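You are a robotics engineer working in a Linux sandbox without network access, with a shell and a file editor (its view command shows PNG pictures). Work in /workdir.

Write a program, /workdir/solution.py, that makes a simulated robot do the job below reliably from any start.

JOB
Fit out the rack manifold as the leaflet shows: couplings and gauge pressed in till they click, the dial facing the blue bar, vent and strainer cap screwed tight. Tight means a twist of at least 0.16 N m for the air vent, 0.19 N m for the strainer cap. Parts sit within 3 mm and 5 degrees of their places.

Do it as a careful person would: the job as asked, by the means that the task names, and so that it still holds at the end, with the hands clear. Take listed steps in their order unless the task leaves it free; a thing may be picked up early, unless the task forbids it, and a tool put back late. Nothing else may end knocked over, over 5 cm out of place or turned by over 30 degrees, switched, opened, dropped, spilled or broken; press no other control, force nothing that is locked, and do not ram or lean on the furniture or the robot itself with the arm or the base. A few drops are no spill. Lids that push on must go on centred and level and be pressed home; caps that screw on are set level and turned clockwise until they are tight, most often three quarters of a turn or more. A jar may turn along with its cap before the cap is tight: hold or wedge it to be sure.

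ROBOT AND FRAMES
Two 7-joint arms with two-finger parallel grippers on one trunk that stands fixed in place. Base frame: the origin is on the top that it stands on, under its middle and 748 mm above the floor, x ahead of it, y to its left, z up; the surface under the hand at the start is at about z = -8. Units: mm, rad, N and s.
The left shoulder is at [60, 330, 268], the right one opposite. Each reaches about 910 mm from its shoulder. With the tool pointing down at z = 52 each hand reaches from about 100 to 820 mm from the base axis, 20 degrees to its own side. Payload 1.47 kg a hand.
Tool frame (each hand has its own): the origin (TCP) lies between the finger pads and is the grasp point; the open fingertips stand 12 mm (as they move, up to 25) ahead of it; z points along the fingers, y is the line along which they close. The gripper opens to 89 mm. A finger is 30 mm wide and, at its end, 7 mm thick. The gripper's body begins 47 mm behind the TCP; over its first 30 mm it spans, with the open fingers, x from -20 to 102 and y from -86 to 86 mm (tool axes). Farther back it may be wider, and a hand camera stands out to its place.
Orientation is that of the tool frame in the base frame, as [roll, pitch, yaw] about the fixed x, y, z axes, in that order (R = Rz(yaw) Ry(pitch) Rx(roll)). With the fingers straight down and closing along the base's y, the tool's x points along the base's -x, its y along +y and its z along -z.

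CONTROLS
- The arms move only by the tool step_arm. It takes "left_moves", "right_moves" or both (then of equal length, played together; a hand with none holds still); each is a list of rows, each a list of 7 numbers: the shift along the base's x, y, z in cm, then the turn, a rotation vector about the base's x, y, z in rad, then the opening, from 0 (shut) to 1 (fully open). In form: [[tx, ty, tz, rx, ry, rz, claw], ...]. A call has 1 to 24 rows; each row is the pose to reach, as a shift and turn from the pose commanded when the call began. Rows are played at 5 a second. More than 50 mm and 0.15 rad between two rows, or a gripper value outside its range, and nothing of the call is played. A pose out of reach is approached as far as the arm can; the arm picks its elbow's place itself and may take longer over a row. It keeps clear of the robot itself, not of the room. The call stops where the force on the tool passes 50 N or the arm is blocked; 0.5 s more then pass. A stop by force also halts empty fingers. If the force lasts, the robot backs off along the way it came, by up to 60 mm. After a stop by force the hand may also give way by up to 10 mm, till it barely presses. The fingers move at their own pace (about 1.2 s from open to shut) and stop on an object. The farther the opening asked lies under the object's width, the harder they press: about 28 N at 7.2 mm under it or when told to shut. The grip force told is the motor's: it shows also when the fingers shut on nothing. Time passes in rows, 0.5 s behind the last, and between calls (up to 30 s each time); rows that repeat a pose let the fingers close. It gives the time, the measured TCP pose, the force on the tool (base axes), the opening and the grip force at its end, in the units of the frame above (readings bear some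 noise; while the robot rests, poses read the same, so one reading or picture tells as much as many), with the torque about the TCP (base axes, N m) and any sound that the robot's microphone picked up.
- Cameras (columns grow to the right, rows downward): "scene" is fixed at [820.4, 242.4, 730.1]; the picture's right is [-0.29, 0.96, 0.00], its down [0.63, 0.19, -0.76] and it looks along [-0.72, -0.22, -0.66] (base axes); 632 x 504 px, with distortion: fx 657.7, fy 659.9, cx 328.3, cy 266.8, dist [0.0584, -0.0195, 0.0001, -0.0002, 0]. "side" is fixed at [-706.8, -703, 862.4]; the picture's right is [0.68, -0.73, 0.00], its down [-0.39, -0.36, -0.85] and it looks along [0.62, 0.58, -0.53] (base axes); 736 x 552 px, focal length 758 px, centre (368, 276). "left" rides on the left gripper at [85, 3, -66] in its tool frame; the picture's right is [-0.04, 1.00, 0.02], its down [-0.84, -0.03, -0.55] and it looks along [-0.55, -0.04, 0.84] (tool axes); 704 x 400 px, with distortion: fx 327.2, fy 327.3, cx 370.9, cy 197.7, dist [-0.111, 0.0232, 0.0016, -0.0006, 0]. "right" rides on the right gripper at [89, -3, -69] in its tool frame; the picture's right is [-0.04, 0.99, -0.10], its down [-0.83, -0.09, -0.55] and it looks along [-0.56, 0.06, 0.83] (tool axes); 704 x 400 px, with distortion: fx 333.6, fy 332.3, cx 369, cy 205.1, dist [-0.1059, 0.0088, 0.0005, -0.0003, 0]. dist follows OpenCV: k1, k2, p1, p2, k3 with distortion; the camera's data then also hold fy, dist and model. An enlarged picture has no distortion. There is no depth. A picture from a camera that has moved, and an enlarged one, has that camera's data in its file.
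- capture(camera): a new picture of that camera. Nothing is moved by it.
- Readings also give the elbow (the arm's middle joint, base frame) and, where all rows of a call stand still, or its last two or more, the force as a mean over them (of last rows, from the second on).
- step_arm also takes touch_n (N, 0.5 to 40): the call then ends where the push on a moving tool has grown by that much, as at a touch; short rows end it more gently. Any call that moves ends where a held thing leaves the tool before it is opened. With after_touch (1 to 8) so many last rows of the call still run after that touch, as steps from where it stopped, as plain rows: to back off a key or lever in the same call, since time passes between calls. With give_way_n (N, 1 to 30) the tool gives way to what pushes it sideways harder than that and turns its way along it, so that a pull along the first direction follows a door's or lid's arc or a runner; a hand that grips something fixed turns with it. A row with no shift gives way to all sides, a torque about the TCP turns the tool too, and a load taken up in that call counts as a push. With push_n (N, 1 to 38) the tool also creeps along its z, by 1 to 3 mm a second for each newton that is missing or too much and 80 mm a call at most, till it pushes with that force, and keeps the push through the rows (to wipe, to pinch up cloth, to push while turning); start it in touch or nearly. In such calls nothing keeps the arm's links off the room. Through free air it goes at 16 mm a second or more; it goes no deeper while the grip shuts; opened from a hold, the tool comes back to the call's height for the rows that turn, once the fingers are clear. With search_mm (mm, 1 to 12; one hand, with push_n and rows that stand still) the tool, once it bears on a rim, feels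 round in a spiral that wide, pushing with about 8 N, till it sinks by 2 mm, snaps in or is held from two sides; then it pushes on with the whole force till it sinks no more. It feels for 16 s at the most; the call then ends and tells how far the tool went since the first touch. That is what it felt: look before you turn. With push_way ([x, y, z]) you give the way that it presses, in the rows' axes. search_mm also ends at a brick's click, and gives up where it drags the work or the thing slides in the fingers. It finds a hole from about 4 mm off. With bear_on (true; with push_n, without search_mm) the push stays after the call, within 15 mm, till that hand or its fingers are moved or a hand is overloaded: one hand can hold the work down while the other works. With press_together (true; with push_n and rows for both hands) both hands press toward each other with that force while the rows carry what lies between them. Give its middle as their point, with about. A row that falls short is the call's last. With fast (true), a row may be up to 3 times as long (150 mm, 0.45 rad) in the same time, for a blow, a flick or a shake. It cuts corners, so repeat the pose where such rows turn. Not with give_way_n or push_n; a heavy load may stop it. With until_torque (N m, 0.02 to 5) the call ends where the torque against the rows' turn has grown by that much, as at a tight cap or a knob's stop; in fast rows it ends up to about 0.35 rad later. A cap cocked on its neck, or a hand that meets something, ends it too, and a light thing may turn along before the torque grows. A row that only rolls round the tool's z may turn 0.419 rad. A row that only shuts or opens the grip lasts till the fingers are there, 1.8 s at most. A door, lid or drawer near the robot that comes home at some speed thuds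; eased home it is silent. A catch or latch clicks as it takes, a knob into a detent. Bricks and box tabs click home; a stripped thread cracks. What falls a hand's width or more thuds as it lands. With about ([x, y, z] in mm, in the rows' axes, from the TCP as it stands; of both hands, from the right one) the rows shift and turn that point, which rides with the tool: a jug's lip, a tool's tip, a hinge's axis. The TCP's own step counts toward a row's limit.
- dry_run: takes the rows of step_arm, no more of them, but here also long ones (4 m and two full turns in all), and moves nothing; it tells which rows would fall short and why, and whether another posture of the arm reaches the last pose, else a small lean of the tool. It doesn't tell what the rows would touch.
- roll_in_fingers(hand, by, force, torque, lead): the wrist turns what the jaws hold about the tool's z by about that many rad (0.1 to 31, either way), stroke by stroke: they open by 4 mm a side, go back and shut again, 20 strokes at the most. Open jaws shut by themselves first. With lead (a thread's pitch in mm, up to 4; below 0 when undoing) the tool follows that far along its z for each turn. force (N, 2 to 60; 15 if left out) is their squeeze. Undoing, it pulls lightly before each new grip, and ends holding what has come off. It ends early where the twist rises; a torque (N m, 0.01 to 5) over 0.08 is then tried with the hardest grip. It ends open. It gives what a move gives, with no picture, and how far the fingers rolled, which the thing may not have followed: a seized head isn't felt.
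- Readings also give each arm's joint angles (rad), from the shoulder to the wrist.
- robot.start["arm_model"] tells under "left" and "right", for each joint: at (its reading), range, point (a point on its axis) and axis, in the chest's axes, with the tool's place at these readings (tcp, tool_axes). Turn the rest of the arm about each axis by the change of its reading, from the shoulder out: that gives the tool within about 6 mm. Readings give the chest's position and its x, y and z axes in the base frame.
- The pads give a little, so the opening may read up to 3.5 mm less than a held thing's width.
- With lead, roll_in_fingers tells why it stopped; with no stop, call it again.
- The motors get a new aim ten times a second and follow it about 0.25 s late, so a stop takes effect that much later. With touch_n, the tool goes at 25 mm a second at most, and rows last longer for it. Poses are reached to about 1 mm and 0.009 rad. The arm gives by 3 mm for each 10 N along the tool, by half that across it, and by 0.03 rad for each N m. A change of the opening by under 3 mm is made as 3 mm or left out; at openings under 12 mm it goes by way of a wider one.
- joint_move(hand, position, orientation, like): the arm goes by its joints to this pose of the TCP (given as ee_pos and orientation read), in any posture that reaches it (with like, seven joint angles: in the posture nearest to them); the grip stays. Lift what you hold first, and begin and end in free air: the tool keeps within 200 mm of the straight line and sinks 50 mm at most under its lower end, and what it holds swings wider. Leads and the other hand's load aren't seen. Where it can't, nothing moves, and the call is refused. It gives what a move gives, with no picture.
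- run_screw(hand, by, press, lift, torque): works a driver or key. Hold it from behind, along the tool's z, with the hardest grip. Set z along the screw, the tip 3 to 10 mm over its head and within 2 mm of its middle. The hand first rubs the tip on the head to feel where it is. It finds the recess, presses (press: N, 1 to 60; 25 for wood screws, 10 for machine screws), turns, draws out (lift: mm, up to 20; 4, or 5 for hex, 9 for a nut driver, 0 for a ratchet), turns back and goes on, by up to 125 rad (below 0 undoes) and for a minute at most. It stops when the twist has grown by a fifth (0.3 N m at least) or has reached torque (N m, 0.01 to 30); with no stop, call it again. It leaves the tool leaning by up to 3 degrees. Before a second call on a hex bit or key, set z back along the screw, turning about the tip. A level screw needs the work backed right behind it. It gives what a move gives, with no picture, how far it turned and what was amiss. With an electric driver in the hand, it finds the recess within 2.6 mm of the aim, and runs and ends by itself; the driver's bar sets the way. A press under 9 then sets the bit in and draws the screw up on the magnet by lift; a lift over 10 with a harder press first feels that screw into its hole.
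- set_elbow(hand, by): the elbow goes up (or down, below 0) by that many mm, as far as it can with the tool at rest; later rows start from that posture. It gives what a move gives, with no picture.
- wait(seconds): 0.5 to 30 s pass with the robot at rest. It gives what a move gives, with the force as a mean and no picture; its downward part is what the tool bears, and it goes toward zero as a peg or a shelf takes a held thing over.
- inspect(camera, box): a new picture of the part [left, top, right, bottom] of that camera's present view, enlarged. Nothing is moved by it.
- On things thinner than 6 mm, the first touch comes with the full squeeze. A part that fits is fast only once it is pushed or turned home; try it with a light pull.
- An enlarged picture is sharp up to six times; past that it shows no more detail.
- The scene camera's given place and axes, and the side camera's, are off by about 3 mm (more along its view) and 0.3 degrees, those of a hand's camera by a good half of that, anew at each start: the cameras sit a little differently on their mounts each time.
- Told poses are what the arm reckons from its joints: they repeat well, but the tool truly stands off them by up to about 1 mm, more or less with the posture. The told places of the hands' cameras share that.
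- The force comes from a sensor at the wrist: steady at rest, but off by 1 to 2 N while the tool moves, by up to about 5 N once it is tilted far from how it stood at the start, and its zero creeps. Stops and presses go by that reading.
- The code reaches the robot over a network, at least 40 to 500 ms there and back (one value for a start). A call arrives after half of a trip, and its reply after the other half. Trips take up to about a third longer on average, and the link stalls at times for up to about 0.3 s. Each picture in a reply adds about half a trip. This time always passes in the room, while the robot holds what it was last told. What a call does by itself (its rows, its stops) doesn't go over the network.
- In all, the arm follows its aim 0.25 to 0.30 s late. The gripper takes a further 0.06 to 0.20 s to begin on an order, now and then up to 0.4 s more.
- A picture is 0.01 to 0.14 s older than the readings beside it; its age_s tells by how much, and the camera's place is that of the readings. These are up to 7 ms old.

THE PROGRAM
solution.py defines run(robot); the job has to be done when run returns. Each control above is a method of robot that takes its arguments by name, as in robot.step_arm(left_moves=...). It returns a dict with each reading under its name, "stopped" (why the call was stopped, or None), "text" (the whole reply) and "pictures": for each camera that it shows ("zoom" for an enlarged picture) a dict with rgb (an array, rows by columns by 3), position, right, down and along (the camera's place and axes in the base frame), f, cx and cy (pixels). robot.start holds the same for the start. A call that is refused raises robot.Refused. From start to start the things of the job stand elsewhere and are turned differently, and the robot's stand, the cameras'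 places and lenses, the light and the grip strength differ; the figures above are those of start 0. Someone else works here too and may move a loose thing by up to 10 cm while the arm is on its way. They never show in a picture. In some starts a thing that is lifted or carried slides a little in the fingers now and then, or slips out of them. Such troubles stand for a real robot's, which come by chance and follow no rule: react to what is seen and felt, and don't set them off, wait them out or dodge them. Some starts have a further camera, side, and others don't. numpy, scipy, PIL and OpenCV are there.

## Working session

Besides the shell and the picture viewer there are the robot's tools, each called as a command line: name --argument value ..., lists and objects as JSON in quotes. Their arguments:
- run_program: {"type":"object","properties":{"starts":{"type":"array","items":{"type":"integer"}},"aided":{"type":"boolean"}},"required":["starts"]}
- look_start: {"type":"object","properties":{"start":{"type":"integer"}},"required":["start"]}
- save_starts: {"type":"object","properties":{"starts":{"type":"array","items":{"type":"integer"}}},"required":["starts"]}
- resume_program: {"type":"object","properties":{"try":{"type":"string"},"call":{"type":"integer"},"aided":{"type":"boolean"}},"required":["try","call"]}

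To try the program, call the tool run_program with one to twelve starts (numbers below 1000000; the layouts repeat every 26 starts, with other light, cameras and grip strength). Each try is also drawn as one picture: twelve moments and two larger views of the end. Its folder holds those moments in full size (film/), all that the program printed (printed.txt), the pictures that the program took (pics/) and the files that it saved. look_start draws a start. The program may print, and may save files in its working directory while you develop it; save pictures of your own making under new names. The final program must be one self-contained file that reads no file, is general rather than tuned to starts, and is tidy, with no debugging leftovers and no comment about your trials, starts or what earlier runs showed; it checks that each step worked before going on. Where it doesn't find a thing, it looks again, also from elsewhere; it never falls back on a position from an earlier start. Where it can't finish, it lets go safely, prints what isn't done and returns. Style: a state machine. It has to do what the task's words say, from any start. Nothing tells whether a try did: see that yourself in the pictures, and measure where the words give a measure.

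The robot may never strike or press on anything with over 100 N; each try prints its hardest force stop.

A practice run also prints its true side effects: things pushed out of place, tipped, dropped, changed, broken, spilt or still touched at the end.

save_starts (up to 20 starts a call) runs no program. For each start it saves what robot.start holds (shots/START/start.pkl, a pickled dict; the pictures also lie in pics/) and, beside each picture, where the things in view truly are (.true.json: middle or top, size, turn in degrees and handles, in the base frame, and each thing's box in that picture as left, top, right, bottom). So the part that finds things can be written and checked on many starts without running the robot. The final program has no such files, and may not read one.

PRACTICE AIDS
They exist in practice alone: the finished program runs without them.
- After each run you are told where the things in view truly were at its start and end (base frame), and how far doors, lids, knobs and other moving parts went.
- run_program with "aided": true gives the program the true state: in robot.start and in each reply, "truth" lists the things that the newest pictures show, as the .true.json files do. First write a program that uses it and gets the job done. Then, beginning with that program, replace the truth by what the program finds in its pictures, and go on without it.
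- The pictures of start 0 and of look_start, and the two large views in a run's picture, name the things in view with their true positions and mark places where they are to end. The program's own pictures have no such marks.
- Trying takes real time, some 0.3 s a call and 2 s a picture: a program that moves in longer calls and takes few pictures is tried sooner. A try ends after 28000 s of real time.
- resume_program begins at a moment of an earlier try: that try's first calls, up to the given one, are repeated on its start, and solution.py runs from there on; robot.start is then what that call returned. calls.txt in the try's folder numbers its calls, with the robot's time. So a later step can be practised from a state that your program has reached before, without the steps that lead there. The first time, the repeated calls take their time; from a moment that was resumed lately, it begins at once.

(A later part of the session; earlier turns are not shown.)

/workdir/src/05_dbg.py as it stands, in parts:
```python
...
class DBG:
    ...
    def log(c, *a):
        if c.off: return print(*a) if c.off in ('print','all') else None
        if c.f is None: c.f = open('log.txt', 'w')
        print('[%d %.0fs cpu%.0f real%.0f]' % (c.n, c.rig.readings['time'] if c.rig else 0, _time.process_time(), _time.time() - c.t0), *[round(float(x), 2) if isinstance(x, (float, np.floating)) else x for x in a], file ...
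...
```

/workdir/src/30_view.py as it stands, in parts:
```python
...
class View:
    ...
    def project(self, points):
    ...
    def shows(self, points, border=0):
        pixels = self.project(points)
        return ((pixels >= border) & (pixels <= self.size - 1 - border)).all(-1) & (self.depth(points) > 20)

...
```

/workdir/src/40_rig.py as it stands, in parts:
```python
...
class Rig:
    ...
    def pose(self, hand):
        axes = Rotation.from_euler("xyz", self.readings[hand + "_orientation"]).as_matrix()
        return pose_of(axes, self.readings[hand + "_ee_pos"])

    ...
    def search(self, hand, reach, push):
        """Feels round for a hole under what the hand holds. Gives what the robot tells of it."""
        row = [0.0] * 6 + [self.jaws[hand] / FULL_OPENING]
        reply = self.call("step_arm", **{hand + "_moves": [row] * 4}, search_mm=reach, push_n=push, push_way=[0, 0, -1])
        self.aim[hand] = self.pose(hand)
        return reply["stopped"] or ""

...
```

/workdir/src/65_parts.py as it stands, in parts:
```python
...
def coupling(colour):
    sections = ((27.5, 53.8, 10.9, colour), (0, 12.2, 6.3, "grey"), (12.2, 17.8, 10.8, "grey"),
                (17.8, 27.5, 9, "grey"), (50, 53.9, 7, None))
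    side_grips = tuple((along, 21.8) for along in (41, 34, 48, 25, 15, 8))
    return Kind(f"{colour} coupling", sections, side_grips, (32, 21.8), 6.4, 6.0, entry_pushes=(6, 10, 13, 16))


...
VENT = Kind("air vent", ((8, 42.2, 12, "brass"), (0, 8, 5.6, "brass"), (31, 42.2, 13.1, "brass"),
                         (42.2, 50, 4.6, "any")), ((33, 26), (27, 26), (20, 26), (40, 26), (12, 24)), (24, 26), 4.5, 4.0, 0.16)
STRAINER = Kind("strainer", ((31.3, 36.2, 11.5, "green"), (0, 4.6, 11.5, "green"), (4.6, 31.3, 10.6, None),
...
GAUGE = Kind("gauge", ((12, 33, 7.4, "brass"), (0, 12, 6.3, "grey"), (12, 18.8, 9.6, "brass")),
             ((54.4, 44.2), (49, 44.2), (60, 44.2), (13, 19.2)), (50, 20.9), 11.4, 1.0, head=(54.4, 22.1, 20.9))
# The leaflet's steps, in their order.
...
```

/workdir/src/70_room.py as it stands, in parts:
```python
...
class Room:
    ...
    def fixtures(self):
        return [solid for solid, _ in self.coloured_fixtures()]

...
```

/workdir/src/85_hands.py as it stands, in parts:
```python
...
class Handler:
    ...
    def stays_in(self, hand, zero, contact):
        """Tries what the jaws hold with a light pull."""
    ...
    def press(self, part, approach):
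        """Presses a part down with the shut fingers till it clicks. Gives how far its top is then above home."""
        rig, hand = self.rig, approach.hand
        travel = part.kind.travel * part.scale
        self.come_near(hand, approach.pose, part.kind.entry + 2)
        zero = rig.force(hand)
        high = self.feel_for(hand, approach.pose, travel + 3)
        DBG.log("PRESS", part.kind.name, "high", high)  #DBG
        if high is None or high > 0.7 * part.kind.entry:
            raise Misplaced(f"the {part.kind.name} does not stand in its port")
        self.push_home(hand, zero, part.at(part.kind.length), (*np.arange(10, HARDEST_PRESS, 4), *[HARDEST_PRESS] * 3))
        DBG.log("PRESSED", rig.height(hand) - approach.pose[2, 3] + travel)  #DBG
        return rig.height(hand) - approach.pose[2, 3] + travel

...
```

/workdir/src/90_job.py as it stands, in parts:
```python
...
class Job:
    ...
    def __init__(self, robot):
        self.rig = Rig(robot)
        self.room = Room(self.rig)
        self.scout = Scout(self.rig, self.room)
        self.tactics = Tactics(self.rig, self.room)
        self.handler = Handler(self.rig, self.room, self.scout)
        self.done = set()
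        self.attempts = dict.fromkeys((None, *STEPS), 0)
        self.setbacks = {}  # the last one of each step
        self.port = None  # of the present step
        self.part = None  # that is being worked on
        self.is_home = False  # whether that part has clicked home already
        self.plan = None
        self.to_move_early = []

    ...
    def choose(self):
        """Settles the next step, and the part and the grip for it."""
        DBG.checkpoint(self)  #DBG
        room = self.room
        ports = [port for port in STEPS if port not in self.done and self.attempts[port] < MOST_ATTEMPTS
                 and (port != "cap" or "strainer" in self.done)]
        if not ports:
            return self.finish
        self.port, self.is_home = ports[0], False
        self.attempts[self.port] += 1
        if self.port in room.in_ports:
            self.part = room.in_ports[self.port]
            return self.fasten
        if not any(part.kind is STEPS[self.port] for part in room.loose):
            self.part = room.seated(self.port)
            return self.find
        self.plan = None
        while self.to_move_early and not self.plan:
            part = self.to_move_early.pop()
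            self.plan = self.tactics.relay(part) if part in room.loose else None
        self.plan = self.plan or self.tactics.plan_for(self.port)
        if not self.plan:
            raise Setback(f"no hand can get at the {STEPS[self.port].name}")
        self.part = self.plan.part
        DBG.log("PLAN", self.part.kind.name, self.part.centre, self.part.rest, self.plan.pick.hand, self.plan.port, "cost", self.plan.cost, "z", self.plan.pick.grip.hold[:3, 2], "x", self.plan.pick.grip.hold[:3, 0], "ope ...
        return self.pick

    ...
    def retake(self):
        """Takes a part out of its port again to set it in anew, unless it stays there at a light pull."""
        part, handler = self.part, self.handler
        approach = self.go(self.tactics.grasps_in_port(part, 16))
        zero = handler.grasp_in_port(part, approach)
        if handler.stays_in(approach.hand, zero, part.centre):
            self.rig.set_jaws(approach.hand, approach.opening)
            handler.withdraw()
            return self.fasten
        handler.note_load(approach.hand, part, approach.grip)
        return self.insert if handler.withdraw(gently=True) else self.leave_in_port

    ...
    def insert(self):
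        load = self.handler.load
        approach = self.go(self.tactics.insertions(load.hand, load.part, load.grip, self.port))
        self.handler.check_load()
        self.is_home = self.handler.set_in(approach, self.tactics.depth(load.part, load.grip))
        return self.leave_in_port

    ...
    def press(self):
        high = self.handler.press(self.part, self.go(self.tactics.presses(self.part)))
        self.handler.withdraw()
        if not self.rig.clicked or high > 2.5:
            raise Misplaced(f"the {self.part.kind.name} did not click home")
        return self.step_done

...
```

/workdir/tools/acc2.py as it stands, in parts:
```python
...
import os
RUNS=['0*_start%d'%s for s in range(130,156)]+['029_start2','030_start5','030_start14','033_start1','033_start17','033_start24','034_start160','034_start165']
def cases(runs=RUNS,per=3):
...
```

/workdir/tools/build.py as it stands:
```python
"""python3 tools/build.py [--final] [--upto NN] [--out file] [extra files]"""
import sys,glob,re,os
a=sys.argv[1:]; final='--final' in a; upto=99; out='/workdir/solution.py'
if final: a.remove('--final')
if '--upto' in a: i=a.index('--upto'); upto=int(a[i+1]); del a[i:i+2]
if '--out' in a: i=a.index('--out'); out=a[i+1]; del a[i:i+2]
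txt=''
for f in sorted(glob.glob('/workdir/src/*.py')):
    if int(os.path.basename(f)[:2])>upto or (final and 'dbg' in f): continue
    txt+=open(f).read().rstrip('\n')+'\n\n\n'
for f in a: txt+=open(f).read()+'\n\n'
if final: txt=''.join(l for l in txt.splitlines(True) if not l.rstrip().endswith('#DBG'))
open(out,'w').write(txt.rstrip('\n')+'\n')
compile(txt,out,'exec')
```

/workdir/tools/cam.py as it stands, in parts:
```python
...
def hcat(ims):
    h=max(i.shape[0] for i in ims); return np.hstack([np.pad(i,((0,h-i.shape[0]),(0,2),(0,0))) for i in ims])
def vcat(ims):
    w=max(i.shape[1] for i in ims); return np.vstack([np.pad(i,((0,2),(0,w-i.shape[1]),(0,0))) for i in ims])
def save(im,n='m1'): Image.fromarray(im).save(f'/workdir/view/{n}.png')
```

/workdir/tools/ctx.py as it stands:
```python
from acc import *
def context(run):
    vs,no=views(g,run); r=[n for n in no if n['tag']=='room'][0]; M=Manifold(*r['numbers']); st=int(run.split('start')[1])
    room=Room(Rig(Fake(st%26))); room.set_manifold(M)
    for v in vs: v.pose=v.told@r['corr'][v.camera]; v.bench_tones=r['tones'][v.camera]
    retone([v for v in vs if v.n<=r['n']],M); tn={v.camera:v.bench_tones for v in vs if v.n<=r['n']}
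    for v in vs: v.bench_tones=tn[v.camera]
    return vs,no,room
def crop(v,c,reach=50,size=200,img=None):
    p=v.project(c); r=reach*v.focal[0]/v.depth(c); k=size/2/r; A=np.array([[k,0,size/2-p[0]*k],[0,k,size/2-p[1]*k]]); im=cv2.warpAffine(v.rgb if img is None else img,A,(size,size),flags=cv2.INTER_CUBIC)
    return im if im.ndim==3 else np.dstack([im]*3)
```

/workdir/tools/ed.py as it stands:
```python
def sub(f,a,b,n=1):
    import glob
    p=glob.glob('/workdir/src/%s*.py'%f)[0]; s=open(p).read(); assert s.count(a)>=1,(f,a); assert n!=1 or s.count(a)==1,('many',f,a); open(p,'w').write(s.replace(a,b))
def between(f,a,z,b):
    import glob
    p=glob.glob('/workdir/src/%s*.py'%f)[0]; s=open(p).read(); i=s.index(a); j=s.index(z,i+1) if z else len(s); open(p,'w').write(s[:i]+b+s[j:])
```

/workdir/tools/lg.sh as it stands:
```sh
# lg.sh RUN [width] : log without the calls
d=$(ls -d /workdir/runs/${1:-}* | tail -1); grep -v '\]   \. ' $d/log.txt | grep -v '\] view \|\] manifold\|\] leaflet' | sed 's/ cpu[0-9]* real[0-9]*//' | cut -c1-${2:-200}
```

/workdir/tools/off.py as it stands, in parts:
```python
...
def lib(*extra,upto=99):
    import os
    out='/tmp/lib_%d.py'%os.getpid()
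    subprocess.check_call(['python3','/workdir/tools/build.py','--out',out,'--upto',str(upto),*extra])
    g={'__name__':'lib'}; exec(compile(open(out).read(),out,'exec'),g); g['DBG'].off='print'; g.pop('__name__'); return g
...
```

```bash
cd /workdir && f(){ sed 's/ cpu[0-9]* real[0-9]*//; s/ q \[[^]]*\]//; s/ T \[[^]]*\]//; s/.stops so far[^}]*//' | cut -c1-140; }; grep -A75 '^\[673 .*STATE press' runs/035_start183/log.txt | grep 'heard\|real[0-9]*\] [A-Z]' | f | head -34; grep 'TRUE' runs/035_start18[245]/log.txt | grep 'gauge\|cap\|vent' | f | sed 's/runs.035_start//' | grep 'tilt [0-9] '
```

```text
[673 1502s] STATE press gauge
[683 1528s] PRESS gauge high 3.07
[684 1530s] PUSH 10.0 145.2 [-0.2 -0.2  9.1] False
[685 1532s] PUSH 14.0 145.1 [ 0.  -0.3 12.5] False
[686 1533s] PUSH 18.0 145.0 [ 0.  -0.1 17.7] False
[687 1535s]   . step_ r  [322.9, -413.0, 144.0] F [3.0, 0.2, 20.2] w 0.0 22.3  {'heard': 'snap', }
[687 1535s] PUSH 22.0 144.0 [ 2.2  0.  19.1] True
[689 1538s] PRESSED 2.77
[690 1540s] SETBACK Misplaced the gauge did not click home
[690 1540s] STATE recover gauge
[690 1540s] STATE find gauge
[693 1546s] IN PORT (np.float64(0.9106012658227848), np.float64(1.2), np.float64(0.16519193592930131))
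[693 1546s] STATE retake gauge
[700 1561s] PULL 7.2
[703 1568s] STATE fasten gauge
[703 1568s] STATE face_dial gauge
[709 1582s] DIAL marks 1 0.15
[709 1582s] TRUE gauge true-model [ 0.1 -1.   1.1]  tilt 0 yaw -94.0 model yaw 175 foot/top [1.3 0.8]
[709 1582s] DIAL off -0.01
[729 1626s] DIAL marks 1 0.14
[729 1626s] TRUE gauge true-model [ 0.1 -1.   1.1]  tilt 0 yaw -94.0 model yaw 176 foot/top [1.3 0.8]
[729 1626s] DIAL off -0.0
[729 1626s] STATE press gauge
182/log.txt:[397 714s] TRUE strainer cap true-model [0.6 2.5 0.5]  tilt 0 yaw -113.0 model yaw 0 foot/top [0.6 0.5]
182/log.txt:[417 764s] TRUE strainer cap true-model [0.7 0.2 0.3]  tilt 0 yaw -20.0 model yaw 94 foot/top [0.4 0.2]
182/log.txt:[449 840s] TRUE strainer cap true-model [0.7 0.2 0.6]  tilt 0 yaw 89.0 model yaw 94 foot/top [0.6 0.5]
182/log.txt:[493 945s] TRUE air vent true-model [0.  0.2 2.1]  tilt 0 yaw 68.0 model yaw 6 foot/top [1.5 1.6]
182/log.txt:[534 1044s] TRUE air vent true-model [0.  0.2 1.1]  tilt 0 yaw 130.0 model yaw 6 foot/top [1.6 1.7]
182/log.txt:[585 1141s] TRUE gauge true-model [0.3 0.1 1.6]  tilt 0 yaw -39.0 model yaw 51 foot/top [1.6 1.6]
182/log.txt:[587 1143s] TRUE gauge true-model [0.3 0.1 1.6]  tilt 0 yaw -39.0 model yaw 51 foot/top [1.6 1.6]
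182/log.txt:[590 1148s] TRUE gauge true-model [0.3 0.1 1.6]  tilt 0 yaw -39.0 model yaw 51 foot/top [1.6 1.6]
182/log.txt:[601 1167s] TRUE gauge true-model [0.3 0.1 1.6]  tilt 0 yaw -84.0 model yaw -174 foot/top [1.6 1.6]
182/log.txt:[615 1191s] TRUE gauge true-model [0.3 0.1 1.6]  tilt 0 yaw -84.0 model yaw -174 foot/top [1.6 1.6]
184/log.txt:[321 655s] TRUE strainer cap true-model [0.4 0.7 0.4]  tilt 0 yaw 56.0 model yaw 0 foot/top [0.5 0.3]
184/log.txt:[339 692s] TRUE strainer cap true-model [0.4 0.1 1. ]  tilt 0 yaw 60.0 model yaw 5 foot/top [1.1 0.9]
184/log.txt:[373 792s] TRUE strainer cap true-model [0.4 0.1 0.2]  tilt 0 yaw 61.0 model yaw 5 foot/top [0.4 0.1]
184/log.txt:[401 863s] TRUE air vent true-model [ 0.5 -0.6  0.8]  tilt 0 yaw -63.0 model yaw -67 foot/top [1.3 1.2]
184/log.txt:[438 962s] TRUE air vent true-model [ 0.5 -0.6  0.8]  tilt 0 yaw 141.0 model yaw -67 foot/top [1.4 1.3]
184/log.txt:[462 1013s] TRUE gauge true-model [ 0.6 -1.2  1.3]  tilt 0 yaw -130.0 model yaw -40 foot/top [1.4 1.2]
184/log.txt:[464 1016s] TRUE gauge true-model [ 0.6 -1.2  1.3]  tilt 0 yaw -130.0 model yaw -40 foot/top [1.4 1.2]
184/log.txt:[467 1020s] TRUE gauge true-model [ 0.6 -1.2  1.3]  tilt 0 yaw -130.0 model yaw -40 foot/top [1.4 1.2]
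184/log.txt:[483 1056s] TRUE gauge true-model [ 0.6 -0.2  1.3]  tilt 0 yaw -85.0 model yaw -176 foot/top [1.4 1.2]
184/log.txt:[502 1096s] TRUE gauge true-model [ 0.6 -0.2  1.3]  tilt 0 yaw -85.0 model yaw -176 foot/top [1.4 1.2]
185/log.txt:[381 774s] TRUE strainer cap true-model [-0.1 -0.7  0.4]  tilt 0 yaw 127.0 model yaw 0 foot/top [0.5 0.2]
185/log.txt:[399 812s] TRUE strainer cap true-model [-0.2 -0.2  1.6]  tilt 0 yaw 52.0 model yaw -74 foot/top [1.8 1.4]
185/log.txt:[437 916s] TRUE strainer cap true-model [-0.2 -0.2 -0.1]  tilt 0 yaw -176.0 model yaw -74 foot/top [ 0.  -0.3]
185/log.txt:[464 976s] TRUE air vent true-model [-0.5 -0.9  2.4]  tilt 0 yaw -143.0 model yaw -142 foot/top [2.1 1.8]
185/log.txt:[511 1106s] TRUE air vent true-model [-0.5 -0.9  0.5]  tilt 0 yaw 52.0 model yaw -142 foot/top [1.2 0.9]
185/log.txt:[534 1153s] TRUE gauge true-model [-0.3 -0.4  0.9]  tilt 0 yaw -164.0 model yaw -74 foot/top [1.2 1.6]
185/log.txt:[536 1155s] TRUE gauge true-model [-0.3 -0.4  0.9]  tilt 0 yaw -164.0 model yaw -74 foot/top [1.2 1.6]
185/log.txt:[539 1161s] TRUE gauge true-model [-0.3 -0.4  0.9]  tilt 0 yaw -164.0 model yaw -74 foot/top [1.2 1.6]
185/log.txt:[551 1187s] TRUE gauge true-model [-0.3 -1.4  0.9]  tilt 0 yaw -96.0 model yaw 174 foot/top [1.2 1.6]
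185/log.txt:[563 1209s] TRUE gauge true-model [-0.3 -0.4  0.9]  tilt 0 yaw -96.0 model yaw 174 foot/top [1.2 0.7]
```

```bash
cd /workdir && cat > /tmp/e.py <<'EOF'
import sys; sys.path.insert(0,'/workdir/tools')
from ed import *
sub('65','(50, 20.9), 11.4, 1.0,','(50, 20.9), 10.0, 1.0,')
sub('65','(24, 26), 4.5, 4.0, 0.16)','(24, 26), 3.3, 4.0, 0.16)')
sub('65','(32, 21.8), 6.4, 6.0,','(32, 21.8), 6.4, 5.0,')
sub('90','''        self.is_home = False  # whether that part has clicked home already
''','''        self.is_home = False  # whether that part has clicked home already
        self.is_fast = False  # whether it has stayed in its port at a pull
''')
sub('90','self.port, self.is_home = ports[0], False','self.port, self.is_home, self.is_fast = ports[0], False, False')
sub('90','''        if handler.stays_in(approach.hand, zero, part.centre):
''','''        self.is_fast = handler.stays_in(approach.hand, zero, part.centre)
        if self.is_fast:
''')
sub('90','if not self.rig.clicked or high > 2.5:','if not (high < 3.5 if self.rig.clicked else self.is_fast and high < 2.2):')
sub('85','high > 0.7 * part.kind.entry:','high > 0.75 * part.kind.entry:')
EOF
python3 /tmp/e.py; python3 tools/build.py; cat > tools/sum.sh <<'EOF'
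# sum.sh RUNPREFIX : setbacks etc. of each try
for d in /workdir/runs/$1*; do echo "== $(basename $d) $(tail -1 $d/log.txt | cut -d']' -f1) refused $(grep -c '\] refused' $d/log.txt)"; grep -h 'SETBACK\|UNSEEN' $d/log.txt | sed 's/ cpu[0-9]* real[0-9]*//' | cut -c1-130 | head -${2:-10}; done
EOF
```

```text
(no output)
```

run_program --starts '[186,187,188,189,190,191]' --aided true

```text
start 186: the program ran to its end; ended at 1086 s after 520 calls; force stops 0; side effects: none; picture: runs/036_start186/film.png
truly, at the start (base frame, mm): mesh strainer middle [191.0, -48.0, 15.0], turned -98.0 degrees; blue port coupling middle [171.0, 164.0, 2.0], turned -173.0 degrees; blue port coupling middle [416.0, -10.0, 2.0], turned 157.0 degrees; blue port coupling middle [97.0, -111.0, 2.0], turned 36.0 degrees; red port coupling middle [422.0, -141.0, 2.0], turned 160.0 degrees; red port coupling middle [503.0, 142.0, 2.0], turned 99.0 degrees; red port coupling middle [137.0, -245.0, 2.0], turned 163.0 degrees; strainer cap middle [174.0, -588.0, 3.0], turned -108.0 degrees; air vent middle [63.0, -226.0, 4.0], turned -133.0 degrees; push-in gauge middle [323.0, -465.0, 30.0], turned 102.0 degrees; manifold leaflet middle [575.0, -264.0, 127.0], turned -101.0 degrees; thread tape roll middle [624.0, 102.0, -2.0], turned -148.0 degrees
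truly, at the end (base frame, mm): mesh strainer middle [238.0, -273.0, 64.0], turned -106.0 degrees; blue port coupling middle [247.0, -203.0, 69.0], turned 173.0 degrees; blue port coupling middle [252.0, -151.0, 70.0], turned 169.0 degrees; blue port coupling middle [259.0, -99.0, 69.0], turned -163.0 degrees; red port coupling middle [315.0, -159.0, 69.0], turned 172.0 degrees; red port coupling middle [321.0, -107.0, 69.0], turned 38.0 degrees; red port coupling middle [309.0, -211.0, 69.0], turned 174.0 degrees; strainer cap middle [238.0, -274.0, 82.0], turned 54.0 degrees; air vent middle [229.0, -344.0, 71.0], turned -179.0 degrees; push-in gauge middle [296.0, -319.0, 81.0], turned -96.0 degrees

start 187: the program ran to its end; ended at 1351 s after 690 calls; force stops 0; side effects: none; picture: runs/036_start187/film.png
truly, at the start (base frame, mm): mesh strainer middle [261.0, -516.0, 15.0], turned -140.0 degrees; blue port coupling middle [416.0, -174.0, 2.0], turned 127.0 degrees; blue port coupling middle [411.0, -112.0, 2.0], turned 173.0 degrees; blue port coupling middle [170.0, -270.0, 2.0], turned 11.0 degrees; red port coupling middle [167.0, 27.0, 2.0], turned 88.0 degrees; red port coupling middle [436.0, -344.0, 2.0], turned 35.0 degrees; red port coupling middle [252.0, -155.0, 2.0], turned -131.0 degrees; strainer cap middle [189.0, -447.0, 3.0], turned 72.0 degrees; air vent middle [239.0, -605.0, 4.0], turned 37.0 degrees; push-in gauge middle [171.0, -386.0, 2.0], turned -112.0 degrees
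truly, at the end (base frame, mm): mesh strainer middle [306.0, -365.0, 65.0], turned -5.0 degrees; blue port coupling middle [305.0, -240.0, 71.0], turned -41.0 degrees; blue port coupling middle [305.0, -188.0, 70.0], turned 180.0 degrees; blue port coupling middle [306.0, -293.0, 70.0], turned -97.0 degrees; red port coupling middle [368.0, -240.0, 70.0], turned 101.0 degrees; red port coupling middle [368.0, -187.0, 70.0], turned -37.0 degrees; red port coupling middle [369.0, -292.0, 70.0], turned 174.0 degrees; strainer cap middle [307.0, -364.0, 83.0], turned 117.0 degrees; air vent middle [307.0, -436.0, 72.0], turned -5.0 degrees; push-in gauge middle [370.0, -402.0, 82.0], turned -89.0 degrees

start 188: the program ran to its end; ended at 1150 s after 553 calls; force stops 1, the hardest at 50 N; side effects: none; picture: runs/036_start188/film.png
truly, at the start (base frame, mm): mesh strainer middle [334.0, -57.0, 18.0], turned -132.0 degrees; blue port coupling middle [606.0, 111.0, 4.0], turned 4.0 degrees; blue port coupling middle [585.0, 214.0, 4.0], turned 148.0 degrees; blue port coupling middle [429.0, 101.0, 4.0], turned 26.0 degrees; red port coupling middle [750.0, -104.0, 4.0], turned -15.0 degrees; red port coupling middle [869.0, 115.0, 4.0], turned -79.0 degrees; red port coupling middle [770.0, 123.0, 4.0], turned 119.0 degrees; strainer cap middle [316.0, 82.0, 5.0], turned -46.0 degrees; air vent middle [552.0, -109.0, 7.0], turned -76.0 degrees; push-in gauge middle [315.0, 198.0, 4.0], turned -115.0 degrees; manifold leaflet middle [582.0, -261.0, 117.0], turned 178.0 degrees
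truly, at the end (base frame, mm): mesh strainer middle [464.0, 22.0, 66.0], turned -88.0 degrees; blue port coupling middle [586.0, 18.0, 72.0], turned 58.0 degrees; blue port coupling middle [638.0, 16.0, 72.0], turned 69.0 degrees; blue port coupling middle [535.0, 20.0, 72.0], turned 92.0 degrees; red port coupling middle [635.0, -46.0, 72.0], turned -137.0 degrees; red port coupling middle [533.0, -42.0, 72.0], turned -153.0 degrees; red port coupling middle [584.0, -44.0, 71.0], turned 66.0 degrees; strainer cap middle [464.0, 22.0, 84.0], turned -118.0 degrees; air vent middle [394.0, 24.0, 74.0], turned 36.0 degrees; push-in gauge middle [424.0, -39.0, 83.0], turned 178.0 degrees

start 189: the program ran to its end; ended at 1470 s after 630 calls; force stops 0; side effects: none; picture: runs/036_start189/film.png
truly, at the start (base frame, mm): mesh strainer middle [584.0, -295.0, 20.0], turned -136.0 degrees; blue port coupling middle [121.0, -13.0, 7.0], turned -143.0 degrees; blue port coupling middle [213.0, 109.0, 7.0], turned -1.0 degrees; blue port coupling middle [319.0, -29.0, 7.0], turned 12.0 degrees; red port coupling middle [146.0, 180.0, 7.0], turned 116.0 degrees; red port coupling middle [265.0, 48.0, 7.0], turned -55.0 degrees; red port coupling middle [157.0, -203.0, 7.0], turned 45.0 degrees; strainer cap middle [365.0, -426.0, 7.0], turned 55.0 degrees; air vent middle [220.0, -288.0, 9.0], turned -62.0 degrees; push-in gauge middle [320.0, -292.0, 6.0], turned -166.0 degrees; manifold leaflet middle [529.0, -38.0, 124.0], turned -56.0 degrees
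truly, at the end (base frame, mm): mesh strainer middle [290.0, -180.0, 68.0], turned -97.0 degrees; blue port coupling middle [246.0, -126.0, 73.0], turned -88.0 degrees; blue port coupling middle [181.0, -48.0, 74.0], turned 107.0 degrees; blue port coupling middle [214.0, -86.0, 73.0], turned -84.0 degrees; red port coupling middle [260.0, -48.0, 73.0], turned -4.0 degrees; red port coupling middle [228.0, -9.0, 73.0], turned 85.0 degrees; red port coupling middle [293.0, -88.0, 73.0], turned -148.0 degrees; strainer cap middle [291.0, -180.0, 85.0], turned -74.0 degrees; air vent middle [335.0, -233.0, 75.0], turned -157.0 degrees; push-in gauge middle [362.0, -169.0, 85.0], turned -51.0 degrees

start 190: the program ran to its end; ended at 1238 s after 636 calls; force stops 0; side effects: none; picture: runs/036_start190/film.png
truly, at the start (base frame, mm): mesh strainer middle [393.0, -387.0, 17.0], turned 147.0 degrees; blue port coupling middle [228.0, -23.0, 3.0], turned -154.0 degrees; blue port coupling middle [186.0, 119.0, 3.0], turned -138.0 degrees; blue port coupling middle [128.0, -240.0, 3.0], turned -104.0 degrees; red port coupling middle [306.0, -24.0, 3.0], turned 91.0 degrees; red port coupling middle [463.0, 3.0, 3.0], turned 161.0 degrees; red port coupling middle [371.0, -33.0, 3.0], turned 57.0 degrees; strainer cap middle [389.0, -309.0, 4.0], turned 50.0 degrees; air vent middle [274.0, -602.0, 5.0], turned 129.0 degrees; push-in gauge middle [419.0, -550.0, 3.0], turned -89.0 degrees; manifold leaflet middle [557.0, -286.0, 120.0], turned -97.0 degrees
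truly, at the end (base frame, mm): mesh strainer middle [265.0, -261.0, 68.0], turned 12.0 degrees; blue port coupling middle [264.0, -186.0, 74.0], turned 166.0 degrees; blue port coupling middle [263.0, -132.0, 74.0], turned -156.0 degrees; blue port coupling middle [262.0, -78.0, 74.0], turned -160.0 degrees; red port coupling middle [329.0, -185.0, 74.0], turned -45.0 degrees; red port coupling middle [327.0, -77.0, 74.0], turned 21.0 degrees; red port coupling middle [328.0, -131.0, 74.0], turned 166.0 degrees; strainer cap middle [266.0, -260.0, 87.0], turned -123.0 degrees; air vent middle [267.0, -334.0, 76.0], turned 48.0 degrees; push-in gauge middle [332.0, -298.0, 86.0], turned -89.0 degrees

start 191: the program ran to its end; ended at 1216 s after 641 calls; force stops 1, the hardest at 50 N; side effects: none; picture: runs/036_start191/film.png
truly, at the start (base frame, mm): mesh strainer middle [163.0, -198.0, 22.0], turned -145.0 degrees; blue port coupling middle [102.0, -131.0, 9.0], turned -117.0 degrees; blue port coupling middle [410.0, 142.0, 9.0], turned 157.0 degrees; blue port coupling middle [391.0, -223.0, 9.0], turned 154.0 degrees; red port coupling middle [390.0, -2.0, 9.0], turned -146.0 degrees; red port coupling middle [219.0, -650.0, 9.0], turned 100.0 degrees; red port coupling middle [364.0, -382.0, 9.0], turned -28.0 degrees; strainer cap middle [324.0, -31.0, 10.0], turned 16.0 degrees; air vent middle [133.0, -570.0, 11.0], turned -155.0 degrees; push-in gauge middle [315.0, -667.0, 8.0], turned 63.0 degrees; manifold leaflet middle [581.0, -284.0, 139.0], turned -86.0 degrees; thread tape roll middle [636.0, 96.0, 6.0], turned -97.0 degrees; parts carton middle [594.0, 235.0, 39.0], turned -84.0 degrees
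truly, at the end (base frame, mm): mesh strainer middle [244.0, -327.0, 71.0], turned -141.0 degrees; blue port coupling middle [238.0, -204.0, 76.0], turned 171.0 degrees; blue port coupling middle [235.0, -152.0, 76.0], turned -177.0 degrees; blue port coupling middle [241.0, -256.0, 76.0], turned 15.0 degrees; red port coupling middle [297.0, -149.0, 76.0], turned 25.0 degrees; red port coupling middle [303.0, -253.0, 76.0], turned 3.0 degrees; red port coupling middle [300.0, -201.0, 76.0], turned -67.0 degrees; strainer cap middle [245.0, -327.0, 89.0], turned -17.0 degrees; air vent middle [249.0, -398.0, 78.0], turned 176.0 degrees; push-in gauge middle [309.0, -361.0, 88.0], turned -87.0 degrees
```

```bash
cd /workdir; sh tools/sum.sh 036; grep -h 'HELD' runs/03[56]*/log.txt | python3 -c "
import sys,re,numpy as np
R={}
for l in sys.stdin:
    m=re.search(r'slip (\S+) match (\S+) (.*?) true-model \[(.*?)\] \[(.*?)\] tilt (\d+)',l)
    if m: R.setdefault(m[3],[]).append([float(m[1]),float(m[2]),*map(float,m[5].split()),float(m[6])])
    else: print(l[:120])
np.set_printoptions(precision=1,suppress=True)
for k,v in R.items(): v=np.array(v); print(k,len(v),'min',v.min(0),'max',v.max(0))
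"; grep -h 'SCREWED' -B1 runs/03[56]*/log.txt | grep -o 'TIGHTEN.*\|SCREWED.*' | paste -s | cut -c1-900; grep -h 'DIAL marks' runs/036*/log.txt | sed 's/.*marks//' | paste -s
```

```text
== 036_start186 [520 1086s cpu108 real967 refused 0
== 036_start187 [685 1351s cpu130 real1162 refused 5
[607 1202s] SETBACK Setback the gauge sits 5 mm off in the fingers
== 036_start188 [550 1150s cpu134 real1062 refused 3
[92 201s] SETBACK Setback the left arm fell short of its pose
[251 502s] SETBACK Misplaced the left jaws read 10 mm instead of 23 mm
[426 875s] UNSEEN
== 036_start189 [628 1470s cpu154 real1203 refused 2
[153 351s] SETBACK Misplaced the left jaws read 10 mm instead of 22 mm
[195 438s] SETBACK NoWay no clear way for the left arm
[313 707s] SETBACK Misplaced the left hand met something on its way down
[331 750s] SETBACK Misplaced the right hand met something on its way down
[341 773s] SETBACK Misplaced the right hand met something on its way down
== 036_start190 [634 1238s cpu134 real1123 refused 2
[109 216s] SETBACK Setback the left arm was stopped on its way
== 036_start191 [635 1216s cpu122 real1067 refused 6
[101 197s] SETBACK Setback the right arm was stopped: stopped (right hand): the held thing left the tool; the commanded pose is no
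[193 366s] SETBACK Setback the right arm was stopped on its way
[365 670s] SETBACK Setback the right arm fell short of its pose
red coupling 60 min [-1.3  0.6 -1.6 -1.7 -2.2  0. ] max [2.2 0.9 1.8 1.9 1.3 3. ]
blue coupling 62 min [-7.2  0.  -2.1 -1.8 -2.9  0. ] max [3.5 0.9 2.  1.3 1.9 2. ]
strainer 20 min [-1.9  0.2 -2.7 -0.7 -3.4  0. ] max [2.9 0.9 1.1 1.7 1.1 1. ]
strainer cap 20 min [-1.8  0.9  0.2 -0.5 -2.   0. ] max [2.4 1.  2.1 0.8 1.8 1. ]
air vent 20 min [-1.9  0.  -2.7 -0.5 -2.   0. ] max [2.1 1.  2.6 1.1 1.1 2. ]
gauge 21 min [-1.   0.8 -1.7 -0.8 -1.8  0. ] max [4.7 1.2 1.5 0.9 4.3 3. ]
TIGHTEN 0.27 0.31	SCREWED 16.97	TIGHTEN 0.19 0.26	SCREWED 24.11	TIGHTEN 0.24 0.32	SCREWED 22.32	TIGHTEN 0.18 0.24	SCREWED 26.78	TIGHTEN 0.08 0.3	SCREWED 18.75	TIGHTEN 0.2 0.27	SCREWED 21.64	TIGHTEN 0.08 0.3	SCREWED 22.77	TIGHTEN 0.2 0.27	SCREWED 28.01	TIGHTEN 0.25 0.3	SCREWED 22.65	TIGHTEN 0.19 0.28	SCREWED 28.52	TIGHTEN 0.18 0.3	SCREWED 18.13	TIGHTEN 0.11 0.26	SCREWED 24.04	TIGHTEN 0.15 0.29	SCREWED 20.03	TIGHTEN 0.08 0.29	SCREWED 20.49	TIGHTEN 0.17 0.35	SCREWED 15.68	TIGHTEN 0.08 0.27	SCREWED 28.01	TIGHTEN 0.26 0.32	SCREWED 22.63	TIGHTEN 0.14 0.25	SCREWED 23.54	TIGHTEN 0.24 0.29	SCREWED 19.14	TIGHTEN 0.16 0.24	SCREWED 20.69
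 1 0.1	 1 0.15	 1 0.0	 -1 0.08	 1 0.16	 1 0.0	 -1 0.08	 1 0.1	 1 0.0	 -1 0.12	 1 0.11	 1 0.0	 -1 0.11	 1 0.13	 1 0.0	 -1 0.12	 1 0.11
```

```bash
cd /workdir && cat > tools/at.py <<'EOF'
"""at.py RUN FROM TO [width] [n] : log lines of calls FROM..TO (n: without calls)"""
import sys,re,glob
d=sorted(glob.glob('/workdir/runs/%s'%sys.argv[1]) or glob.glob('/workdir/runs/*start%s'%sys.argv[1]))[-1]; a,b=map(int,sys.argv[2:4]); w=int(sys.argv[4]) if len(sys.argv)>4 else 170
for l in open(d+'/log.txt'):
    m=re.match(r'\[(\d+) ',l)
    if m and a<=int(m[1])<=b and not ('n' in sys.argv[5:] and ']   . ' in l):
        l=re.sub(r' \d+s cpu\d+ real\d+','',l.rstrip()); l=l.replace("{'touch_n': 3.0}",'t').replace('  . step_','.').replace('the force on the tool changed by as much as was asked','TOUCH'); l=re.sub(r'; the commanded pose.*?(\{|$)',r' \1',l); l=re.sub(r'stopped in row | \((left|right) hand\)','',l)
        if 'T' not in sys.argv[5:]: l=re.sub(r' T \[[^]]*\]','',l)
        if 'q' not in sys.argv[5:]: l=re.sub(r' q \[[^]]*\]','',l)
        print(re.sub(' +',' ',l.replace(',',''))[:w])
EOF
python3 tools/at.py 188 89 95 190 q; echo; python3 tools/at.py 188 245 262 130; echo;  python3 tools/at.py 189 147 160 130
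```

```text
[89] . joint l [858.8 133.7 98.6] F [0.4 0.7 0.2] w 40.0 0.1 q [ 0.03 1.27 0.25 0.68 0.59 0.81 -1.63]
[90] TRUE red coupling true-model [ 1. 1.1 -1. ] tilt 90 yaw -79.0 model yaw 0 foot/top [-12. 11.]
[91] . l [857.9 133.8 99.5] F [0.9 0.6 0.3] w 40.0 0.2 q [ 0.04 1.42 0.27 0.39 0.53 0.97 -1.61] {'left hand out of reach approached as far as the arm can': 'row 2 (row 2: the arm is stretche
[92] . l t [856.4 134.1 85.0] F [0.5 0.7 0.2] w 40.0 0.0 q [ 0.04 1.47 0.3 0.36 0.49 0.98 -1.62] {'left hand out of reach approached as far as the arm can': 'row 4 (row 4: the arm is stretch
[92] SETBACK Setback the left arm fell short of its pose
[92] STATE recover red 2
[93] . l [856.3 134.2 84.9] F [0.6 0.7 0.2] w 40.0 0.1 q [ 0.04 1.46 0.3 0.37 0.49 0.97 -1.62]
[94] . l [856.6 134.7 99.1] F [0.7 0.5 0.6] w 40.0 0.1 q [ 0.01 1.38 0.36 0.48 0.44 0.94 -1.62]
[94] STATE choose red 2
[94] PLAN red coupling [769.01 121.63 4.99] lying left red 2 cost 4.11 z [-0.98 -0.22 0. ] x [0. 0. 1.] open 39.57
[94] STATE pick red 2
[95] . joint l [772.7 107.2 95.0] F [0.9 0.4 -0.3] w 40.0 0.1 q [ 0.39 1.1 -0.09 0.78 -0.09 1.12 -0.68]

[245] TRUE blue coupling true-model [ 0.4 -0.2 -1. ] tilt 90 yaw 4.0 model yaw 0 foot/top [-12. 11.]
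[246] . l [586.2 109.6 94.3] F [0.2 0.8 0.2] w 39.5 0.1
[247] . l t [586.3 109.8 37.3] F [-0.2 0.8 -0.1] w 39.5 0.0
[248] . l t [585.9 110.8 25.8] F [-0.2 0.7 0.0] w 39.5 0.0
[249] . l t [586.0 109.9 22.2] F [0.2 0.9 0.5] w 39.5 0.8 8: TOUCH 
[249] BENCH error 0.67
[250] . l t [585.7 110.7 24.5] F [0.0 0.6 -0.1] w 39.5 0.1
[251] . l [585.8 110.7 24.6] F [-0.1 0.7 0.0] w 10.4 0.1
[251] SETBACK Misplaced the left jaws read 10 mm instead of 23 mm
[251] STATE recover blue 2
[252] . l [585.8 110.6 24.5] F [-0.3 0.7 0.1] w 39.5 0.0
[253] . l [585.8 109.9 93.3] F [0.1 1.2 -0.2] w 39.5 0.0
[253] STATE find blue 2
[254] . joint l [586.1 65.0 184.1] F [0.4 0.5 -0.6] w 39.5 0.1
[256] . joint l [605.1 158.7 219.3] F [0.5 0.1 -0.6] w 39.5 0.2
[257] STATE choose blue 2
[257] PLAN blue coupling [685.03 84.16 4.99] lying left blue 2 cost 2.3 z [-0.56 -0.13 -0.82] x [ 0.8 0.18 -0.57] open 39.57
[257] STATE pick blue 2
[258] . joint l [661.7 91.7 97.1] F [0.1 1.7 0.8] w 39.5 0.0
[259] TRUE blue coupling true-model [-0. 0.8 -1. ] tilt 90 yaw -94.0 model yaw 0 foot/top [-16. 15.]
[260] . l [662.1 90.4 96.7] F [0.0 1.7 0.5] w 39.5 0.1
[261] . l t [662.9 89.8 42.6] F [0.2 1.7 0.6] w 39.5 0.2
[262] . l t [662.7 89.4 29.0] F [0.2 1.7 0.6] w 39.5 0.0

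[147] . joint l [506.4 40.9 306.2] F [-0.3 0.1 0.0] w 38.9 0.1
[147] posture off [-0.45 -0. 0.46 0. -0.02 -0.01 0.01] [ 0.54 0.03 -0.16 1.89 0.59 1.12 -1.23]
[148] . joint l [149.8 -210.0 95.1] F [-0.4 -0.1 0.0] w 38.9 0.0
[149] TRUE red coupling true-model [1.5 0.8 1.6] tilt 90 yaw 45.0 model yaw 0 foot/top [-10.4 12.6]
[150] . l [149.1 -210.5 95.1] F [-0.1 -0.1 0.0] w 38.9 0.1
[151] . l t [148.9 -211.2 36.8] F [-0.4 0.0 -0.1] w 38.9 0.0
[152] . l t [148.5 -211.3 25.6] F [-0.1 -0.1 -0.3] w 38.9 0.0
[153] . l [148.5 -210.9 25.8] F [-0.1 -0.1 -0.1] w 9.9 0.0
[153] SETBACK Misplaced the left jaws read 10 mm instead of 22 mm
[153] STATE recover red 3
[154] . l [148.5 -210.9 25.8] F [-0.1 -0.1 0.1] w 38.9 0.0
[155] . l [148.4 -210.1 95.4] F [-0.2 -0.3 -0.2] w 38.9 0.0
[155] STATE find red 3
[156] . joint l [175.7 -166.8 222.4] F [-0.4 -0.1 -0.2] w 38.9 0.0
[157] STATE choose red 3
[157] PLAN red coupling [ 174.42 -150.83 5.4 ] lying left red 3 cost 5.9 z [-0.92 -0.21 -0.34] x [ 0.33 0.07 -0.94] open 39.28
[157] STATE pick red 3
[158] . joint l [156.6 -150.8 135.1] F [-0.2 -0.2 -0.5] w 38.9 0.0
[159] . joint l [161.9 -157.1 98.8] F [-0.3 -0.3 0.1] w 38.9 0.1
[160] TRUE red coupling true-model [-0.5 -0.4 1.6] tilt 90 yaw 138.0 model yaw 0 foot/top [-14.4 16.6]
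```

```bash
cd /workdir; python3 tools/at.py 189 193 196 150 n; echo; python3 tools/at.py 189 307 350 150 | grep -v 'joint\|STATE'; echo; python3 tools/at.py 190 105 111 230 q; echo; python3 tools/at.py 191 98 112 200 | cut -c1-200
```

```text
[193] TRUE red coupling true-model [-0. -0.5 -4.1] tilt 1 yaw -148.0 model yaw 174 foot/top [-3.6 -3.6]
[193] STATE fasten red 3
[193] STATE step_done red 3
[194] TRUE red coupling true-model [-0. -0.5 1. ] tilt 1 yaw -148.0 model yaw 174 foot/top [1.6 1.5]
[194] STATE choose red 3
[194] PLAN blue coupling [213.52 107.85 5.4 ] lying left blue 1 cost 2.26 z [-0.71 0. -0.71] x [ 0.71 0. -0.71] open 39.28
[194] STATE pick blue 1
[195] SETBACK NoWay no clear way for the left arm
[195] STATE recover blue 1
[196] STATE choose blue 1
[196] PLAN blue coupling [213.52 107.85 5.4 ] lying right blue 1 cost 2.21 z [-0.82 0. -0.57] x [ 0.57 0. -0.82] open 39.28
[196] STATE pick blue 1

[309] . l [132.6 3.4 99.4] F [-0.4 -0.7 0.3] w 29.7 0.1
[310] TRUE blue coupling true-model [0.1 1.1 1.6] tilt 90 yaw -143.0 model yaw 0 foot/top [-10.4 12.6]
[311] . l [134.3 3.1 99.2] F [-0.4 -0.6 0.2] w 29.7 0.0
[312] . l t [133.6 2.7 52.3] F [-0.8 -0.7 0.9] w 29.7 0.1 12: TOUCH 
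[313] . l t [133.9 2.6 52.4] F [-0.5 -0.6 0.3] w 29.7 0.1 2: TOUCH 
[313] SETBACK Misplaced the left hand met something on its way down
[314] . l [134.1 2.6 52.4] F [-0.9 -0.6 0.3] w 29.7 0.0
[315] . l [134.5 2.5 99.2] F [-0.4 -0.7 -0.1] w 29.7 0.1
[319] PLAN blue coupling [120.43 -13.38 5.4 ] lying right blue 3 cost 7.51 z [-0.8 0.18 -0.57] x [-0.56 0.13 0.82] open 30.28
[320] . r [-276.8 -449.9 536.7] F [0.0 0.1 0.4] w 29.0 0.0
[328] TRUE blue coupling true-model [1. 2.2 1.6] tilt 90 yaw -143.0 model yaw 0 foot/top [-10.4 12.6]
[329] . r [130.8 -0.3 100.0] F [0.2 0.1 0.0] w 29.0 0.0
[330] . r t [130.3 -0.8 53.9] F [0.0 0.1 0.9] w 29.0 0.4 12: TOUCH 
[331] . r t [130.2 -0.8 53.9] F [-0.1 0.4 0.2] w 29.0 0.1 2: TOUCH 
[331] SETBACK Misplaced the right hand met something on its way down
[332] . r [130.2 -0.8 54.0] F [-0.1 0.0 0.2] w 29.0 0.0
[333] . r [129.8 0.1 99.9] F [0.2 0.2 0.1] w 29.0 0.1
[336] PLAN blue coupling [120.85 -13.82 5.4 ] lying right blue 3 cost 8.09 z [-0.69 0.15 -0.71] x [ 0.69 -0.15 -0.71] open 30.28
[338] TRUE blue coupling true-model [-0.6 1.3 1.6] tilt 90 yaw -143.0 model yaw 0 foot/top [-10.4 12.6]
[339] . r [134.8 2.0 99.0] F [0.1 0.0 -0.1] w 29.0 0.0
[340] . r t [134.8 2.6 52.7] F [0.2 -0.1 0.4] w 29.0 0.2 12: TOUCH 
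[341] . r t [134.8 2.6 52.7] F [0.1 0.2 0.3] w 29.0 0.1 2: TOUCH 
[341] SETBACK Misplaced the right hand met something on its way down
[342] . r [134.8 2.6 52.7] F [-0.1 0.1 0.3] w 29.0 0.0
[343] . r [135.7 2.3 99.1] F [0.0 0.0 0.0] w 29.0 0.1
[345] PLAN blue coupling [120.85 -13.84 5.4 ] lying right None cost 8.08 z [-0.92 0.21 -0.34] x [-0.33 0.07 0.94] open 30.28
[348] TRUE blue coupling true-model [-0.1 0.9 1.6] tilt 90 yaw -143.0 model yaw 0 foot/top [-10.4 12.6]
[349] . r [115.0 -11.6 98.9] F [0.0 0.4 0.0] w 29.0 0.0
[350] . r t [115.6 -11.5 41.2] F [-0.1 0.1 0.2] w 29.0 0.1

[105] . l [387.6 -44.4 91.2] F [0.0 0.4 -0.4] w 40.7 0.1 q [ 0.59 0.53 0.28 1.71 -0.06 1.25 0.27]
[106] . l t [387.1 -43.4 32.9] F [-0.1 0.5 -0.2] w 40.7 0.0 q [ 0.6 0.63 0.26 1.75 -0.08 1.13 0.27]
[107] . l t [387.5 -44.3 21.1] F [0.0 0.1 0.3] w 40.7 0.1 q [ 0.6 0.65 0.26 1.75 -0.09 1.1 0.28]
[108] . l [387.4 -44.3 21.2] F [-0.1 0.1 0.6] w 22.8 28.1 q [ 0.6 0.65 0.26 1.75 -0.08 1.11 0.28]
[108] TAKE miss [ 0.07 0.39 -0.2 ] width 22.8 23.65
[109] . l [387.7 -44.0 81.2] F [-0.5 0.3 -0.1] w 11.5 0.2 q [ 0.59 0.55 0.27 1.73 -0.06 1.23 0.27] 5: the held thing left the tool 
[109] SETBACK Setback the left arm was stopped on its way
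[109] STATE recover red 2
[109] STATE find red 2
[110] . joint l [376.9 -90.0 127.0] F [0.2 0.1 0.1] w 11.5 0.0 q [ 0.59 0.59 0.28 1.54 0.14 1.38 -1. ]
[111] . joint l [360.9 -134.8 185.4] F [0.1 0.2 0.1] w 11.5 0.1 q [ 0.61 0.62 0.26 1.37 0.34 1.52 -2.29]

[98] . r t [222.5 -668.1 28.0] F [0.1 0.5 -0.6] w 40.0 0.1
[99] . r [222.8 -668.0 28.1] F [0.4 0.7 -0.4] w 22.3 27.7
[99] TAKE miss [-0.68 -0.17 -0.75] width 22.3 22.72
[100] . r [223.2 -667.3 96.9] F [-0.2 0.9 -1.4] w 22.3 27.5
[100] STATE insert red 2
[101] . joint r [275.1 -621.4 98.9] F [4.9 3.6 -0.7] w 10.8 0.0 stopped: the held thing left the tool 
[101] SETBACK Setback the right arm was stopped: stopped: the held thing left the tool 
[101] STATE recover red 2
[102] . r [270.4 -625.9 98.4] F [-0.1 0.8 -0.6] w 32.9 0.1
[102] STATE find red 2
[103] . joint r [235.0 -636.2 226.4] F [0.0 0.4 -0.1] w 32.9 0.0
[104] STATE choose red 2
[104] PLAN red coupling [ 363.53 -381.83 7.55] lying right red 2 cost 5.45 z [-0.92 -0.21 -0.34] x [ 0.33 0.07 -0.94] open 39.72
[104] STATE pick red 2
[105] . r [235.0 -636.3 226.4] F [0.3 0.5 0.0] w 40.0 0.0
[106] . joint r [518.9 -562.2 209.0] F [0.5 0.0 0.2] w 40.0 0.0
[107] . joint r [360.5 -374.6 100.5] F [0.1 0.3 0.3] w 40.0 0.1
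[108] TRUE red coupling true-model [-0.8 0.3 1.4] tilt 90 yaw -28.0 model yaw 0 foot/top [-10.6 12.4]
[109] . r [361.4 -374.7 101.4] F [0.3 0.4 0.3] w 40.0 0.1
[110] . r t [361.5 -374.8 45.0] F [0.2 0.6 0.2] w 40.0 0.2
[111] . r t [362.0 -375.0 33.1] F [0.3 0.6 0.3] w 40.0 0.0
[112] . r t [362.3 -374.8 30.0] F [0.3 0.3 0.5] w 40.0 0.0 6: TOUCH 
[112] BENCH error 0.77
```

```bash
cd /workdir && rm -f view/*; cat > tools/pv.py <<'EOF'
"""pv.py RUN N... : views with the fixtures drawn"""
import sys; sys.path.insert(0,'/workdir/tools')
from ctx import *
vs,no,room=context(sys.argv[1] if 'start' in sys.argv[1] else '0*_start'+sys.argv[1]); ims=[]
for n in map(int,sys.argv[2:]):
    v=min(vs,key=lambda v:abs(v.n-n)); im=(255*(v.rgb/255.)**.75).astype(np.uint8)
    for s in room.fixtures()+room.plates:
        if isinstance(s,Box):
            C=np.array([[a,b,c] for a in(-1,1) for b in(-1,1) for c in(-1,1)])
            for i in range(8):
                for j in range(i):
                    if np.abs(C[i]-C[j]).sum()==2 and C[i][2]+C[j][2]==2:
                        P=s.centre+(np.linspace(C[i],C[j],12)*s.half)@s.axes.T; P=P[v.shows(P)]
                        if len(P)>1: cv2.polylines(im,[v.project(P).round().astype(np.int32)],False,(255,255,0),1)
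    cv2.putText(im,str(v.n),(4,16),0,.6,(255,255,255),2); ims.append(im)
save(vcat([hcat(ims[i:i+2]) for i in range(0,len(ims),2)]))
EOF
python3 tools/pv.py 189 310 318 338 348
```

```text
(no output)
```

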